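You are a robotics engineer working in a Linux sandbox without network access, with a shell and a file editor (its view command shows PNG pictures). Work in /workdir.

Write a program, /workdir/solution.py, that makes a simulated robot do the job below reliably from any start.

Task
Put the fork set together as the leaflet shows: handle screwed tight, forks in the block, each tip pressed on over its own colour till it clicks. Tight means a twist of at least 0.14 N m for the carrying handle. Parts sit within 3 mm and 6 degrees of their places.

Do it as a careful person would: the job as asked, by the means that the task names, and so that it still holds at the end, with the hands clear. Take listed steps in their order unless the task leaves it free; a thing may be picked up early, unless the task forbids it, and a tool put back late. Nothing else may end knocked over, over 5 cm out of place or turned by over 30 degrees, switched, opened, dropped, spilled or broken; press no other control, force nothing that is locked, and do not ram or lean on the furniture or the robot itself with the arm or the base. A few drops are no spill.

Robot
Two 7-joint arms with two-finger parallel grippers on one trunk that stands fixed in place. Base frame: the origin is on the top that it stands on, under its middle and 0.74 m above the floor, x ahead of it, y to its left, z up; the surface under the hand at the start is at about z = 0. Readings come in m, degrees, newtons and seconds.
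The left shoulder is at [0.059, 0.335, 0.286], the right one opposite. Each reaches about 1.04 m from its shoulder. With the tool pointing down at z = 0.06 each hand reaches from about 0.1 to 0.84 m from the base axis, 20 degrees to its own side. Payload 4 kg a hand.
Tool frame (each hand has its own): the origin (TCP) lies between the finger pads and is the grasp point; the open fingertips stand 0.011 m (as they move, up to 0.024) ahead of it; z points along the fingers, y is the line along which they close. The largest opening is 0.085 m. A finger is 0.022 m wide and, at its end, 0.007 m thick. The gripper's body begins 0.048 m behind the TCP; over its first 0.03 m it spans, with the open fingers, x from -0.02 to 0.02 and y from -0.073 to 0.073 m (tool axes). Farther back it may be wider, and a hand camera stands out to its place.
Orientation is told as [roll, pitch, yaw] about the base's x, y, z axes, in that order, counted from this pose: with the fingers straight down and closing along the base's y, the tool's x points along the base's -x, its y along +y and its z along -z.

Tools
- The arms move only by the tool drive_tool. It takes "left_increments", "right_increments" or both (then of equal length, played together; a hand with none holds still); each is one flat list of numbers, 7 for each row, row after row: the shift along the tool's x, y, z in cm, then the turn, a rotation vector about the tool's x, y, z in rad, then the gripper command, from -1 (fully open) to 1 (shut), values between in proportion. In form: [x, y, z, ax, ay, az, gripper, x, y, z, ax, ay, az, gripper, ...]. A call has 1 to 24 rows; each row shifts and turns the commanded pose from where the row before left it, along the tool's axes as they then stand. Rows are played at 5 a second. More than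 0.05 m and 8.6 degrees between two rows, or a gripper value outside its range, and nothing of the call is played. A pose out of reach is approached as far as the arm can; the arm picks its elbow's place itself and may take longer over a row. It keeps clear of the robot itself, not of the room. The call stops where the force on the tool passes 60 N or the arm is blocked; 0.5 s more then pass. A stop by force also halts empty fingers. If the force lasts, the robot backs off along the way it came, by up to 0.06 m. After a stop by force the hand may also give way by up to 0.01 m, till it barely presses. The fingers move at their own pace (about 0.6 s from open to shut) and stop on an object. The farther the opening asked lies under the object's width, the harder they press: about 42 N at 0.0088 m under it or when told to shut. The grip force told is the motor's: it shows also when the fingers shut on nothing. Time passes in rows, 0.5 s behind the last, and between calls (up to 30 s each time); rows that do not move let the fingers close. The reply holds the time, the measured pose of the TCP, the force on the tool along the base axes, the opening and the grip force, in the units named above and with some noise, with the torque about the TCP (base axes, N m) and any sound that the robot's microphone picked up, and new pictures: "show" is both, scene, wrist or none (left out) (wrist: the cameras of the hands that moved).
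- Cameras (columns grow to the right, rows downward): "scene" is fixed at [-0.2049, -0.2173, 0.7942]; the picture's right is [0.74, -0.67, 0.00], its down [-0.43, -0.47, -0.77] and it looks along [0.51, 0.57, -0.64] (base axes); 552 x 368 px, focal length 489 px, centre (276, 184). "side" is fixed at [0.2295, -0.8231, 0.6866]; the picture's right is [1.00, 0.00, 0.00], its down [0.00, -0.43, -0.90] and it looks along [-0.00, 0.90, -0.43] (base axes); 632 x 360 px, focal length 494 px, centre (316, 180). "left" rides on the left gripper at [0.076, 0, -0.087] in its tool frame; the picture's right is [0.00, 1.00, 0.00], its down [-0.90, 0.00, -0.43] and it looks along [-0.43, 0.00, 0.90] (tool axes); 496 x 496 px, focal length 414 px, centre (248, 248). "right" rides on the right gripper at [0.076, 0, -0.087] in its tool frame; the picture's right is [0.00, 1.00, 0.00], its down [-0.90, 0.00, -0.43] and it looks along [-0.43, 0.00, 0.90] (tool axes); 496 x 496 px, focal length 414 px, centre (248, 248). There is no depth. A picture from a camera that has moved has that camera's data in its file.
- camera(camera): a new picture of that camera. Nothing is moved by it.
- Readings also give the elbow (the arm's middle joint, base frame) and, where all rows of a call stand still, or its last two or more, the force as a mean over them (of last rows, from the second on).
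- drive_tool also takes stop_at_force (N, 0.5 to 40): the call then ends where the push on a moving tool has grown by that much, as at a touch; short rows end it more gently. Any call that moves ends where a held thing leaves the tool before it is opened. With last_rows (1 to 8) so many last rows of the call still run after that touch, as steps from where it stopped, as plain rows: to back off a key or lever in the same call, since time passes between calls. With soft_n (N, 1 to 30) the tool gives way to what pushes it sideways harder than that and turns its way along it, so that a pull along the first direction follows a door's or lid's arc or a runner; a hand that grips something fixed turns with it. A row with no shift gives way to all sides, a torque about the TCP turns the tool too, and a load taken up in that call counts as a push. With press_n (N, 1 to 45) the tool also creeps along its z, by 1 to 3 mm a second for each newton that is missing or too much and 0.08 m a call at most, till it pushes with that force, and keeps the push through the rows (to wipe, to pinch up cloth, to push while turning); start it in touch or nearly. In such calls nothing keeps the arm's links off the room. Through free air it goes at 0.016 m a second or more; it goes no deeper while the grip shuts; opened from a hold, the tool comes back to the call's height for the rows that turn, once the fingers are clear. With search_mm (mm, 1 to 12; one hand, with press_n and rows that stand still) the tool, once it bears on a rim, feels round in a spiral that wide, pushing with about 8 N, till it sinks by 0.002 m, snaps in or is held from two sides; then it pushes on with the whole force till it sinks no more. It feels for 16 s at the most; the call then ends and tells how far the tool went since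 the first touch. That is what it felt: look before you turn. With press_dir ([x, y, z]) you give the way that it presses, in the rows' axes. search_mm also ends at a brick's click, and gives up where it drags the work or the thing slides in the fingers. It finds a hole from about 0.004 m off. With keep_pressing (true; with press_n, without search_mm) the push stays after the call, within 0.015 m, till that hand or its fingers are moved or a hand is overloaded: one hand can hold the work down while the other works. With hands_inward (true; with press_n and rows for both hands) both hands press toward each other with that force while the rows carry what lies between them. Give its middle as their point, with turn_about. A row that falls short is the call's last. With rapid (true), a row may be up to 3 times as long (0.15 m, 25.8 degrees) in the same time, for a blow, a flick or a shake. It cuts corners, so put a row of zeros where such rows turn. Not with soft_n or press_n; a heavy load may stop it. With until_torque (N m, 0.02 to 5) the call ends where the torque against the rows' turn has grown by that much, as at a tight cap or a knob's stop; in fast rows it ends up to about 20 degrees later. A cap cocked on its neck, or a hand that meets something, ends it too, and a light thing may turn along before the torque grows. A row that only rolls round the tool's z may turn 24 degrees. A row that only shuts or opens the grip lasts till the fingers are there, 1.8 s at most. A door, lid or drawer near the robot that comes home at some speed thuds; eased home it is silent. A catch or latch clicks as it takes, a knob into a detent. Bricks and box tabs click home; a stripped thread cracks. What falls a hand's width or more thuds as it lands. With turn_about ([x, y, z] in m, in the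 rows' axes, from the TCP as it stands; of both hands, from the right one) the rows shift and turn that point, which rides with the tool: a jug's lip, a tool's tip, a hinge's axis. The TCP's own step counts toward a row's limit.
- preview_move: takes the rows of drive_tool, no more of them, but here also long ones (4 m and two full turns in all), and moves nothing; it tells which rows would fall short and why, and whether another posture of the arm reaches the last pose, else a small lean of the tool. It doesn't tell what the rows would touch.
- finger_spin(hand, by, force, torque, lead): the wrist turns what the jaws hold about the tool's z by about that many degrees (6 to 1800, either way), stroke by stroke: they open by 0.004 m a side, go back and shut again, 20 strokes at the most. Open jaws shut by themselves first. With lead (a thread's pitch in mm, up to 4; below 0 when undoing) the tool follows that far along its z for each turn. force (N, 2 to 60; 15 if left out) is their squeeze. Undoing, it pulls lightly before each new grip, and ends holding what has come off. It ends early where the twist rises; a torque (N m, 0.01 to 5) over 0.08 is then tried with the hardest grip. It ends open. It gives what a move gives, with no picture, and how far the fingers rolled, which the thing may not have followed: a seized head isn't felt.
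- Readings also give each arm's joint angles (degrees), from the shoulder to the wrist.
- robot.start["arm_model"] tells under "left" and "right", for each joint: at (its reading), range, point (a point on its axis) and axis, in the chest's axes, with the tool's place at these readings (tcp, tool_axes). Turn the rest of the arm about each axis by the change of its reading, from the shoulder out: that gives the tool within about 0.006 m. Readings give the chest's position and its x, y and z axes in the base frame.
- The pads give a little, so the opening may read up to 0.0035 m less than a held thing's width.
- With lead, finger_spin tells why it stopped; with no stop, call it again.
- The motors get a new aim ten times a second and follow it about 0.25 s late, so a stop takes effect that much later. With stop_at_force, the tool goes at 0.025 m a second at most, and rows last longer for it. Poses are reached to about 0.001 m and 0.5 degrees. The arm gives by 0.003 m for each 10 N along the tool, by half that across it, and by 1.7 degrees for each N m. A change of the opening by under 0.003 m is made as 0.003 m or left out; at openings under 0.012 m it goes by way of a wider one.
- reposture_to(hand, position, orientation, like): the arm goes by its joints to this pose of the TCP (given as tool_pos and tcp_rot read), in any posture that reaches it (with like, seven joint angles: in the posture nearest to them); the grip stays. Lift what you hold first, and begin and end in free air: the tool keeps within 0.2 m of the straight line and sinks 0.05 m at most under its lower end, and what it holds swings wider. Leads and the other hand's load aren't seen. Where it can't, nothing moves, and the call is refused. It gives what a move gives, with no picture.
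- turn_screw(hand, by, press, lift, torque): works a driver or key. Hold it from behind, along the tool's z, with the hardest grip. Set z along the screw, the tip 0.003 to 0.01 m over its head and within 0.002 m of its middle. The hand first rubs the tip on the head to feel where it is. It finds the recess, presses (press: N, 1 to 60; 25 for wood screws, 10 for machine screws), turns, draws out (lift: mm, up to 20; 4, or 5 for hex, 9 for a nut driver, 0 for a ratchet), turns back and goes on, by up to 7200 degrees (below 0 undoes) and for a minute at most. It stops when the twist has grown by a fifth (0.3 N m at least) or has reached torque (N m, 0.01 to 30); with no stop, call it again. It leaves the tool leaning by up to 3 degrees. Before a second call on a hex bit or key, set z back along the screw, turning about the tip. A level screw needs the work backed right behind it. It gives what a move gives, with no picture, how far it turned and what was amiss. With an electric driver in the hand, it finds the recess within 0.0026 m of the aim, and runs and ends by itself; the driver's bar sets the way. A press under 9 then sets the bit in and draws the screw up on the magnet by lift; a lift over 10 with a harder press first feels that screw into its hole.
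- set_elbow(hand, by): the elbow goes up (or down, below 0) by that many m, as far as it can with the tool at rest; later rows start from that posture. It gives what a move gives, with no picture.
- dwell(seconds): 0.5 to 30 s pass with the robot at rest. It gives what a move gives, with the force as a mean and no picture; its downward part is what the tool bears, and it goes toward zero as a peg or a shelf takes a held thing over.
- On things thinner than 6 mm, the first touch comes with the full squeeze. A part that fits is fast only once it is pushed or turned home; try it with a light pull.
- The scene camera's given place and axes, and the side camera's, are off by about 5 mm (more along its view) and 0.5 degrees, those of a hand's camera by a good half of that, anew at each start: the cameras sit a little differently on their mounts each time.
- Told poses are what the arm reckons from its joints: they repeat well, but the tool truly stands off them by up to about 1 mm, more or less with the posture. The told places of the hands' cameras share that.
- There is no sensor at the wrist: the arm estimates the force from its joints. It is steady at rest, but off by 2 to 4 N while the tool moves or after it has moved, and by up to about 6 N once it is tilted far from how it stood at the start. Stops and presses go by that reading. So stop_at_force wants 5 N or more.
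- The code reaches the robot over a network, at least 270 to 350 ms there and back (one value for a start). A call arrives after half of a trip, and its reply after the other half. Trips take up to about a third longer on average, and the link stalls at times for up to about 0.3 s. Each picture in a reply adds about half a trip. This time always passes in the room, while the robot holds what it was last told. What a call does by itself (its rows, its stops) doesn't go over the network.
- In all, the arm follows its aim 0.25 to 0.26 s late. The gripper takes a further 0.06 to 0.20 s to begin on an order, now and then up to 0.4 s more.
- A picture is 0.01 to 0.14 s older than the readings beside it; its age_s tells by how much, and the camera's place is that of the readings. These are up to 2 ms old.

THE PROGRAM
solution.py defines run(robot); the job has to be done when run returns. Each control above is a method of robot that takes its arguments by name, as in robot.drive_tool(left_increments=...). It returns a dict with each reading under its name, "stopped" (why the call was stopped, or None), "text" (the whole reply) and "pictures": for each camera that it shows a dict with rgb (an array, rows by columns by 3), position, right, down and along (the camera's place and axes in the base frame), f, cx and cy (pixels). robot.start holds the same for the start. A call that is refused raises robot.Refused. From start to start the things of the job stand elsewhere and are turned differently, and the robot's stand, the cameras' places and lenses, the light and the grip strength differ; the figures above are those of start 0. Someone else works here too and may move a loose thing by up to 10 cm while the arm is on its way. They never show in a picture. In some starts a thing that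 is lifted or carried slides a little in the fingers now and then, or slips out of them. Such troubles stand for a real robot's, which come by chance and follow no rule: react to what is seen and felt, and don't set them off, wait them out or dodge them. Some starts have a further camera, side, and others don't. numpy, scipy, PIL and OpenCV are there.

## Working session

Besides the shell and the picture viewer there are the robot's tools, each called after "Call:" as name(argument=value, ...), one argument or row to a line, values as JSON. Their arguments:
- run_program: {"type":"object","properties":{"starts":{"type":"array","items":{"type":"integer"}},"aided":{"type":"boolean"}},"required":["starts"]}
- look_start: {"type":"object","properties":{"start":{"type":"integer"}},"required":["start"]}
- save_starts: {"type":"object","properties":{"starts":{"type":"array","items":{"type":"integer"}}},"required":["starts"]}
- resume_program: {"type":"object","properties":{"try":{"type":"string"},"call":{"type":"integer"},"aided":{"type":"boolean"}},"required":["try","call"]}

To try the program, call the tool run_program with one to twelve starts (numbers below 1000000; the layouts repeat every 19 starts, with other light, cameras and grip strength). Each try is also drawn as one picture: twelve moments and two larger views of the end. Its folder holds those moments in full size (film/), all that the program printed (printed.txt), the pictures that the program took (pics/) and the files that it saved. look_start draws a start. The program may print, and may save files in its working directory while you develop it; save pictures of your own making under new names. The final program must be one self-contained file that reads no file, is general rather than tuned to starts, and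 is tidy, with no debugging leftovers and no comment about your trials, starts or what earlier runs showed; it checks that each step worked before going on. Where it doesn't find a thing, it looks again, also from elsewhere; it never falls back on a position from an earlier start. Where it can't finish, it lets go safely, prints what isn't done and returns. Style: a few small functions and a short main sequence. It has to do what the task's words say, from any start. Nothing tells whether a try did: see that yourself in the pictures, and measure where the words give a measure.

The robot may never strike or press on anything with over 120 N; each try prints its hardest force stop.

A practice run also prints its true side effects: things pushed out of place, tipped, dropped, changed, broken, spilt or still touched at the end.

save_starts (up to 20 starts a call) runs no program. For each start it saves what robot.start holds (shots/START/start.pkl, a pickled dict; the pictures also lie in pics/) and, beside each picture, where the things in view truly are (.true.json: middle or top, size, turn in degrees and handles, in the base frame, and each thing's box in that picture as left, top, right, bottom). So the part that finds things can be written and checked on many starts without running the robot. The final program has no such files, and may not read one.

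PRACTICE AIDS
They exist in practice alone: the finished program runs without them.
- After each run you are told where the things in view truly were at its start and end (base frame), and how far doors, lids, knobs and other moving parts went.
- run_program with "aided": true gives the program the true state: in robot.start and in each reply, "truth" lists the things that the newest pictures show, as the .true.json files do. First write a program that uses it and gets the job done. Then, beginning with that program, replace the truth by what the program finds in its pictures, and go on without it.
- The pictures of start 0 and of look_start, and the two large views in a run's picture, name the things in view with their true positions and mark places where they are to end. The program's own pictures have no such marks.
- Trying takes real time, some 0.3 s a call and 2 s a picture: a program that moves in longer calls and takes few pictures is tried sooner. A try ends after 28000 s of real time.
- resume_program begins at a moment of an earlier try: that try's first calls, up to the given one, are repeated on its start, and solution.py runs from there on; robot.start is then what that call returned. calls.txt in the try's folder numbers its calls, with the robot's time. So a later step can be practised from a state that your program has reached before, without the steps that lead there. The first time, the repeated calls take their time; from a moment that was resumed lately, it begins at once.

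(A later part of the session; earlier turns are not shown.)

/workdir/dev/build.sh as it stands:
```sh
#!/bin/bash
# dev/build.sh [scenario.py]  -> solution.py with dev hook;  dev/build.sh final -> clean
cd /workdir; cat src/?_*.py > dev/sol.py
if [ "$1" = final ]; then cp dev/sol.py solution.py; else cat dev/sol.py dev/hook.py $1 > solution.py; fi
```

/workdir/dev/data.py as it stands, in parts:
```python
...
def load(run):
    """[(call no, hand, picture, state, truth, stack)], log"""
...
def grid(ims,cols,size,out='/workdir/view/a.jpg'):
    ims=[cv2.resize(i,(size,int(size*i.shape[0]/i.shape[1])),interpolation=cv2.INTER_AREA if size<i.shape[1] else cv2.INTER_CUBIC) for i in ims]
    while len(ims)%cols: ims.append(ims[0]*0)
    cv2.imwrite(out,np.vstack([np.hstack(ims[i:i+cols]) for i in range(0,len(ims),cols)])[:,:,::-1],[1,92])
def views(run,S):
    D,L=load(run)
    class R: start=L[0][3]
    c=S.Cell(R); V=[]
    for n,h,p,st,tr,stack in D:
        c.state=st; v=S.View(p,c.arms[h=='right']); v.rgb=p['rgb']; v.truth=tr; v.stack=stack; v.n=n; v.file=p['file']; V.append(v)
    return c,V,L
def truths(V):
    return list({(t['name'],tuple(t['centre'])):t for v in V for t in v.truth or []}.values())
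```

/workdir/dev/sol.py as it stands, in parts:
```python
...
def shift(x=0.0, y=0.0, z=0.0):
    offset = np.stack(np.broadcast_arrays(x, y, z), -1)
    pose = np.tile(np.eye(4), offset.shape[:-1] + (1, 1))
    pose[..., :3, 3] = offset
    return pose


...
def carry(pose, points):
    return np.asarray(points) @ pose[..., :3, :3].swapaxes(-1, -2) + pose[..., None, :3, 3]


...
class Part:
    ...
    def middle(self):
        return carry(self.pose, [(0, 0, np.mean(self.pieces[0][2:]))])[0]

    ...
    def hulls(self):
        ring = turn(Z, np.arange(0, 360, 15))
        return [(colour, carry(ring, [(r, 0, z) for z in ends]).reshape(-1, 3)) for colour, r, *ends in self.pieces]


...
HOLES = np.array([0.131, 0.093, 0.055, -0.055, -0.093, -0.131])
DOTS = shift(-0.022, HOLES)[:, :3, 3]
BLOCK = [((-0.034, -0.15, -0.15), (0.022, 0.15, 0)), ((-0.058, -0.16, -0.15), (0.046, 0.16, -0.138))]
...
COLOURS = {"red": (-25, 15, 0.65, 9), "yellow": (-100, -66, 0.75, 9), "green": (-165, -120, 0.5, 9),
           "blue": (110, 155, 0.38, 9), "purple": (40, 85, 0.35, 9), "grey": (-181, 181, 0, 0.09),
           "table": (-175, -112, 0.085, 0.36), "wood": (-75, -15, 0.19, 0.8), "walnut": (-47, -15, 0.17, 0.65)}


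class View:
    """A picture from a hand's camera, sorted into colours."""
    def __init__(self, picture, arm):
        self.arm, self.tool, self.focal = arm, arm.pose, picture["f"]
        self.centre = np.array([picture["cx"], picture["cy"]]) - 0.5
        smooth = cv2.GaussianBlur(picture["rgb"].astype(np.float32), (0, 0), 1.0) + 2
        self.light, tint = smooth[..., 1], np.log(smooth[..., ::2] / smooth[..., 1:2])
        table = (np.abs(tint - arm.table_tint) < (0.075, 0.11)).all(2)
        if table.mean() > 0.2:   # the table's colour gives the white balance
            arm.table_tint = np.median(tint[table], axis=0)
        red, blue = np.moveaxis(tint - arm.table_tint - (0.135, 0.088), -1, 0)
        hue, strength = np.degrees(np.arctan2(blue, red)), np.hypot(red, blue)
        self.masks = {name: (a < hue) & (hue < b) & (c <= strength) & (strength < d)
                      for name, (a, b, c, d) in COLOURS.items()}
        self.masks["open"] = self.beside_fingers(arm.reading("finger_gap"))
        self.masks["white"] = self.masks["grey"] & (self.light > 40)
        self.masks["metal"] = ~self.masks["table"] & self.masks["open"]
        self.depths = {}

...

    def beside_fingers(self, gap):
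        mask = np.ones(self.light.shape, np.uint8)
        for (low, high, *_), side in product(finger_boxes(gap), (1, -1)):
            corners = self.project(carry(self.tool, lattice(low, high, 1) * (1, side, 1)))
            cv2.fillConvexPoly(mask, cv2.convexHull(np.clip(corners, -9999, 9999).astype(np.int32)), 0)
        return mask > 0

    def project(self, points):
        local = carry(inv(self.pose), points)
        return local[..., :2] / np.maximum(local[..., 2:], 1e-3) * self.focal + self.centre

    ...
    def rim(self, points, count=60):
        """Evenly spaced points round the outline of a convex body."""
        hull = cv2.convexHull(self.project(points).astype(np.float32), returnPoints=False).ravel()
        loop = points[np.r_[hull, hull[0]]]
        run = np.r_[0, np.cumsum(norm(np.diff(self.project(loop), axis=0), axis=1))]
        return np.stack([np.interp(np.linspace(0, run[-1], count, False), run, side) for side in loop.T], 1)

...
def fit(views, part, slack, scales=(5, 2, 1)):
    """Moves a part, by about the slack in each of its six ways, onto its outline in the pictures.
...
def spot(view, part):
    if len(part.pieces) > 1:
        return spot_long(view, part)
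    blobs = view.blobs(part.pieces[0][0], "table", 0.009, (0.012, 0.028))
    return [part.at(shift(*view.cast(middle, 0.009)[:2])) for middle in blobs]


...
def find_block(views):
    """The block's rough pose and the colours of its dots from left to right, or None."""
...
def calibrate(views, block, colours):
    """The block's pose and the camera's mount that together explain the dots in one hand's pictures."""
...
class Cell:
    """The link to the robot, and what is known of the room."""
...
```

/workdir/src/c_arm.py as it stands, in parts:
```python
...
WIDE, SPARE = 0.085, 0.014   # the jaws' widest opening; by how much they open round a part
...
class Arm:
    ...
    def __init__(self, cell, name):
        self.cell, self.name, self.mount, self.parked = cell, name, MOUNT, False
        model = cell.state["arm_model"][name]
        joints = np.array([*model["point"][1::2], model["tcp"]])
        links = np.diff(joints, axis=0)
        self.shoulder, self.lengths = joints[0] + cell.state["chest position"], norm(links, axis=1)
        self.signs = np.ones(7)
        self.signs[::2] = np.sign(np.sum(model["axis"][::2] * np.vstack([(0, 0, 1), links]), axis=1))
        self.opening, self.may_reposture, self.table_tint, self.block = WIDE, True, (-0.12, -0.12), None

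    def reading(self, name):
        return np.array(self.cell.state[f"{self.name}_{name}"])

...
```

```bash
cd /workdir && cat > /tmp/a3.py <<'E'
import sys; sys.path[:0]=['/workdir/dev']
from data import *
import sol as S
rows=[]
def st(rgb,open_):
    sm=cv2.GaussianBlur(rgb.astype(np.float32),(0,0),1.0)+2; tint=np.log(sm[...,::2]/sm[...,1:2])
    m=cv2.erode((~open_).astype(np.uint8),np.ones((15,15)))>0
    f=np.median(tint[m],0)
    g=(tint[...,0]-f[0]<-0.06)&(np.abs(tint-f-(-.135,-.088))<0.2).all(2)&open_
    return f,np.median(sm[...,1][m]),np.median(tint[g],0) if g.mean()>.1 else np.full(2,np.nan),g.mean(),np.median(sm[...,1][g])
for s in [*range(20),*range(100,120)]:
    R=type('R',(),{'start':pickle.load(open(f'shots/{s}/start.pkl','rb'))}); c=S.Cell(R)
    for a in c.arms:
        p=R.start['pictures'][a.name]; v=S.View(p,a); f,fl,t,fr,tl=st(p['rgb'],v.masks['open'])
        rows.append((s,*f,fl,*t,fr,tl,*(t-f)))
rows=np.array(rows); np.set_printoptions(precision=2)
print('cols s fr fb fl tr tb frac tl dr db')
for q in (0,5,25,50,75,95,100): print(q,np.nanpercentile(rows,q,axis=0))
print(rows[(np.abs(rows[:,4]+.12)>.05)|(np.abs(rows[:,5]+.12)>.07)])
c,V,L=views('010_start4',S)
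for v in V: print(v.n,v.arm.name,*[np.round(x,2) for x in st(v.rgb,v.masks['open'])])
E
python /tmp/a3.py 2>/dev/null
```

```text
cols s fr fb fl tr tb frac tl dr db
0 [ 0.   -0.15 -0.12 24.81 -0.25 -0.21  0.13 43.71 -0.14 -0.12]
5 [ 1.95 -0.07 -0.09 32.87 -0.19 -0.18  0.16 71.45 -0.14 -0.1 ]
25 [ 9.75 -0.01 -0.06 37.76 -0.14 -0.15  0.27 79.67 -0.13 -0.1 ]
50 [59.5   0.01 -0.03 40.41 -0.11 -0.12  0.37 89.83 -0.13 -0.09]
75 [109.25   0.04  -0.    45.6   -0.09  -0.1    0.45 100.07  -0.13  -0.09]
95 [117.05   0.07   0.04  54.    -0.06  -0.06   0.47 118.68  -0.12  -0.08]
100 [119.     0.08   0.06  72.88  -0.05  -0.04   0.51 128.7   -0.1   -0.08]
[[  4.    -0.15   0.04  36.26  -0.25  -0.06   0.27  76.95  -0.1   -0.1 ]
 [ 10.     0.06  -0.06  41.63  -0.07  -0.15   0.44  91.77  -0.13  -0.09]
 [ 13.     0.07  -0.07  36.9   -0.06  -0.15   0.33  80.35  -0.13  -0.08]
 [ 13.     0.07  -0.06  35.07  -0.06  -0.15   0.46  93.43  -0.13  -0.1 ]
 [ 14.     0.07  -0.09  35.08  -0.05  -0.18   0.27  75.36  -0.13  -0.09]
 [ 15.     0.05  -0.07  42.36  -0.07  -0.15   0.27  97.26  -0.12  -0.09]
 [ 15.     0.07  -0.06  72.58  -0.06  -0.15   0.42 108.49  -0.13  -0.09]
 [ 16.     0.06  -0.11  52.88  -0.07  -0.2    0.25  87.27  -0.13  -0.09]
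 [ 16.     0.08  -0.12  34.39  -0.06  -0.21   0.42  77.48  -0.14  -0.08]
 [105.    -0.05  -0.01  39.56  -0.18  -0.11   0.48  91.66  -0.13  -0.1 ]
 [108.     0.07  -0.07  72.88  -0.06  -0.16   0.31 103.46  -0.13  -0.08]
 [109.     0.08  -0.09  39.79  -0.05  -0.18   0.45  83.19  -0.14  -0.09]
 [111.    -0.04   0.04  52.74  -0.18  -0.06   0.47  95.7   -0.13  -0.1 ]
 [113.    -0.08   0.03  49.43  -0.2   -0.08   0.29  99.68  -0.11  -0.11]
 [115.    -0.05   0.03  42.68  -0.18  -0.06   0.31  88.28  -0.13  -0.09]
 [115.    -0.04   0.06  46.93  -0.17  -0.04   0.46 112.4   -0.13  -0.1 ]
 [116.    -0.14   0.06  39.75  -0.25  -0.04   0.27  80.74  -0.11  -0.1 ]
 [116.    -0.07   0.03  41.25  -0.19  -0.07   0.45 112.38  -0.12  -0.1 ]
 [118.    -0.07   0.01  38.35  -0.19  -0.08   0.45  99.91  -0.11  -0.09]]
6 left [-0.14  0.06] 33.25 [-0.25 -0.05] 0.47 97.0
9 left [-0.21  0.04] 26.43 [nan nan] 0.06 48.04
12 left [-0.13  0.03] 36.2 [-0.25 -0.05] 0.59 104.93
15 left [-0.16  0.03] 29.36 [-0.25 -0.05] 0.49 83.56
19 right [-0.05 -0.02] 35.22 [-0.17 -0.1 ] 0.61 99.02
22 right [-0.04 -0.02] 49.02 [-0.16 -0.1 ] 0.6 124.99
26 left [-0.16  0.06] 29.69 [-0.25 -0.05] 0.48 101.49
29 left [-0.16  0.06] 28.15 [-0.25 -0.05] 0.3 76.27
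32 left [-0.16  0.04] 36.79 [-0.24 -0.05] 0.52 119.77
35 left [-0.16  0.03] 32.54 [-0.25 -0.05] 0.41 82.2
39 right [-0.05 -0.02] 40.05 [-0.16 -0.1 ] 0.56 103.82
42 right [-0.04 -0.03] 46.66 [-0.16 -0.1 ] 0.58 128.08
45 right [-0.05 -0.02] 36.72 [-0.16 -0.1 ] 0.55 103.35
48 right [-0.05 -0.01] 32.97 [-0.16 -0.1 ] 0.48 88.47
51 right [-0.05 -0.01] 40.61 [-0.16 -0.1 ] 0.41 92.0
57 left [-0.17  0.02] 27.97 [-0.26 -0.05] 0.5 82.2
60 left [-0.14  0.04] 34.49 [-0.26 -0.05] 0.33 92.38
64 left [-0.15  0.03] 32.75 [-0.25 -0.05] 0.5 99.78
67 left [-0.22 -0.  ] 25.86 [nan nan] 0.01 45.92
70 left [-0.17  0.02] 34.49 [-0.25 -0.05] 0.61 105.37
73 left [-0.19 -0.01] 33.95 [-0.26 -0.05] 0.27 110.74
```

```bash
cd /workdir && python - <<'E'
import re
p='src/b_see.py'; s=open(p).read()
s=s.replace('''        table = (np.abs(tint - arm.table_tint) < (0.075, 0.11)).all(2)
        if table.mean() > 0.2:   # the table's colour gives the white balance
            arm.table_tint = np.median(tint[table], axis=0)
        red, blue = np.moveaxis(tint - arm.table_tint - (0.135, 0.088), -1, 0)
''','''        in_sight = self.beside_fingers(arm.reading("finger_gap"))
        red, blue = np.moveaxis(tint - self.colour_cast(tint, ~in_sight), -1, 0)
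''')
s=s.replace('''        self.masks["open"] = self.beside_fingers(arm.reading("finger_gap"))
        self.masks["white"] = self.masks["grey"] & (self.light > 40)
        self.masks["metal"] = ~self.masks["table"] & self.masks["open"]
''','''        self.masks.update(open=in_sight, white=(strength < 0.09) & (self.light > 40),
                          steel=np.hypot(red, blue - 0.04) < 0.11, metal=in_sight & ~self.masks["table"])
''')
s=s.replace('''    def beside_fingers(self, gap):''','''    def colour_cast(self, tint, fingers):
        """The camera's tint of a neutral grey: roughly from the fingers, then finely from the table."""
        rough = np.median(tint[fingers & (self.light >= np.median(self.light[fingers]))], axis=0)
        table = (np.abs(tint - rough - TABLE_TINT) < (0.07, 0.1)).all(2)
        if table.mean() > 0.2:
            self.arm.casts.append(np.median(tint[table], axis=0) - TABLE_TINT)
        return np.median(self.arm.casts or [rough], axis=0)

    def beside_fingers(self, gap):''')
s=s.replace(''' "grey": (-181, 181, 0, 0.09),
           "table": (-175, -112, 0.085, 0.36), "wood": (-75, -15, 0.19, 0.8), "walnut": (-47, -15, 0.17, 0.65)}
''',''' "table": (-175, -112, 0.085, 0.36),
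           "wood": (-75, -15, 0.19, 0.8), "walnut": (-47, -15, 0.17, 0.65)}
TABLE_TINT = np.array([-0.135, -0.088])
''').replace('"grey"','"steel"')
s=s.replace('DOTS = shift(-0.022,','DOTS = shift(-0.023,')
open(p,'w').write(s)
p='src/c_arm.py'; s=open(p).read()
s=s.replace("self.table_tint, self.block = WIDE, True, (-0.12, -0.12), None","self.casts, self.block = WIDE, True, [], None")
open(p,'w').write(s)
E
dev/build.sh; cat >> dev/data.py <<'E'
def ready(run,S):
    """views with calibrated mounts"""
    c,V,L=views(run,S); c.block,c.colours=S.find_block([v for v in V if 'survey' in v.stack])
    for a in c.arms:
        if any(v.arm is a and 'measure' in v.stack for v in V):
            a.block,a.mount=S.calibrate([v for v in V if v.arm is a and ('survey' in v.stack or 'measure' in v.stack)],c.block,c.colours)
    return c,V,L
def draw(S,v,parts,at,half=60,size=360,gain=True):
    """crop round a point with outlines"""
    cx,cy=v.project(np.array([at]))[0]; k=size/(2*half)
    M=np.array([[k,0,size/2-k*cx],[0,k,size/2-k*cy]]); im=cv2.warpAffine(v.rgb,M,(size,size),flags=cv2.INTER_CUBIC)
    if gain: im=np.clip((im/255.)**0.7*300,0,255).astype(np.uint8)
    for p,col in zip(parts,[(255,255,0),(0,255,255),(255,0,255)]*20):
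        for _,h in p.hulls():
            for x,y in v.project(v.rim(S.carry(p.pose,h),50))@M[:,:2].T+M[:,2]: cv2.circle(im,(int(round(x)),int(round(y))),1,col,-1)
    return im
E
cat > /tmp/a4.py <<'E'
import sys; sys.path[:0]=['/workdir/dev']
from data import *
import sol as S
ims=[]
for s in (0,1,3,4,5,6,8,11):
    c,V,L=ready(f'010_start{s}',S); T=truths([v for v in V if 'survey' in v.stack])
    b=[t['centre'] for t in T if t['name']=='fork block'][0]
    print(s,[(a.name,np.median(a.casts,0).round(2),len(a.casts),None if a.block is None else ((a.block[:3,3]-(b[0]+.006,b[1],.15))*1e3).round(1)) for a in c.arms])
    for v in V:
        if v.stack.endswith('fetch/snap') and len(ims)<9 and s in (0,3,6,8):
            kind=S.HANDLE if 'handle' in v.stack else S.FORK
            ps=S.spot(v,kind)
            if not ps: print('none',s,v.n); continue
            p=min(ps,key=lambda p:abs(v.project(p.middle[None])[0,0]-248)); p,sh=S.fit([v],p,(0,.003,.003,.05,0,0))
            ims.append(draw(S,v,[p],p.middle,170,580))
grid(ims,3,580)
E
python /tmp/a4.py
```

```text
0 [('left', array([ 0.  , -0.02]), 5, array([0.1, 0.2, 0.8])), ('right', array([-0.02,  0.01]), 5, array([-0.4,  0.2, -0.3]))]
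1 [('left', array([-0.01,  0.02]), 6, array([ 0.4,  0. , -0.7])), ('right', array([-0.01, -0.01]), 4, array([0.3, 0.1, 0.4]))]
3 [('left', array([ 0.01, -0.04]), 7, array([ 0.2, -0. ,  0.5])), ('right', array([ 0.01, -0.03]), 8, array([ 0.1, -0.2, -0.1]))]
4 [('left', array([-0.12,  0.04]), 11, array([ 0.1, -1.2,  0.5])), ('right', array([-0.03, -0.01]), 5, array([-0.3,  0.2,  0.1]))]
5 [('left', array([-0.  , -0.02]), 6, array([-0.1,  0.1,  0.8])), ('right', array([-0.02,  0.  ]), 8, array([ 0. , -0.2, -0. ]))]
6 [('left', array([ 0.05, -0.05]), 5, array([ 0. ,  1. , -0.3])), ('right', array([0., 0.]), 5, array([0.2, 0.1, 0.1]))]
8 [('left', array([ 0.02, -0.03]), 6, array([-0.5, -0.2,  1.5])), ('right', array([ 0.04, -0.04]), 3, array([-0.2, -0.1,  0.9]))]
11 [('left', array([ 0.  , -0.01]), 7, array([-0.3, -0.4,  0.3])), ('right', array([ 0.02, -0.03]), 2, None)]
```

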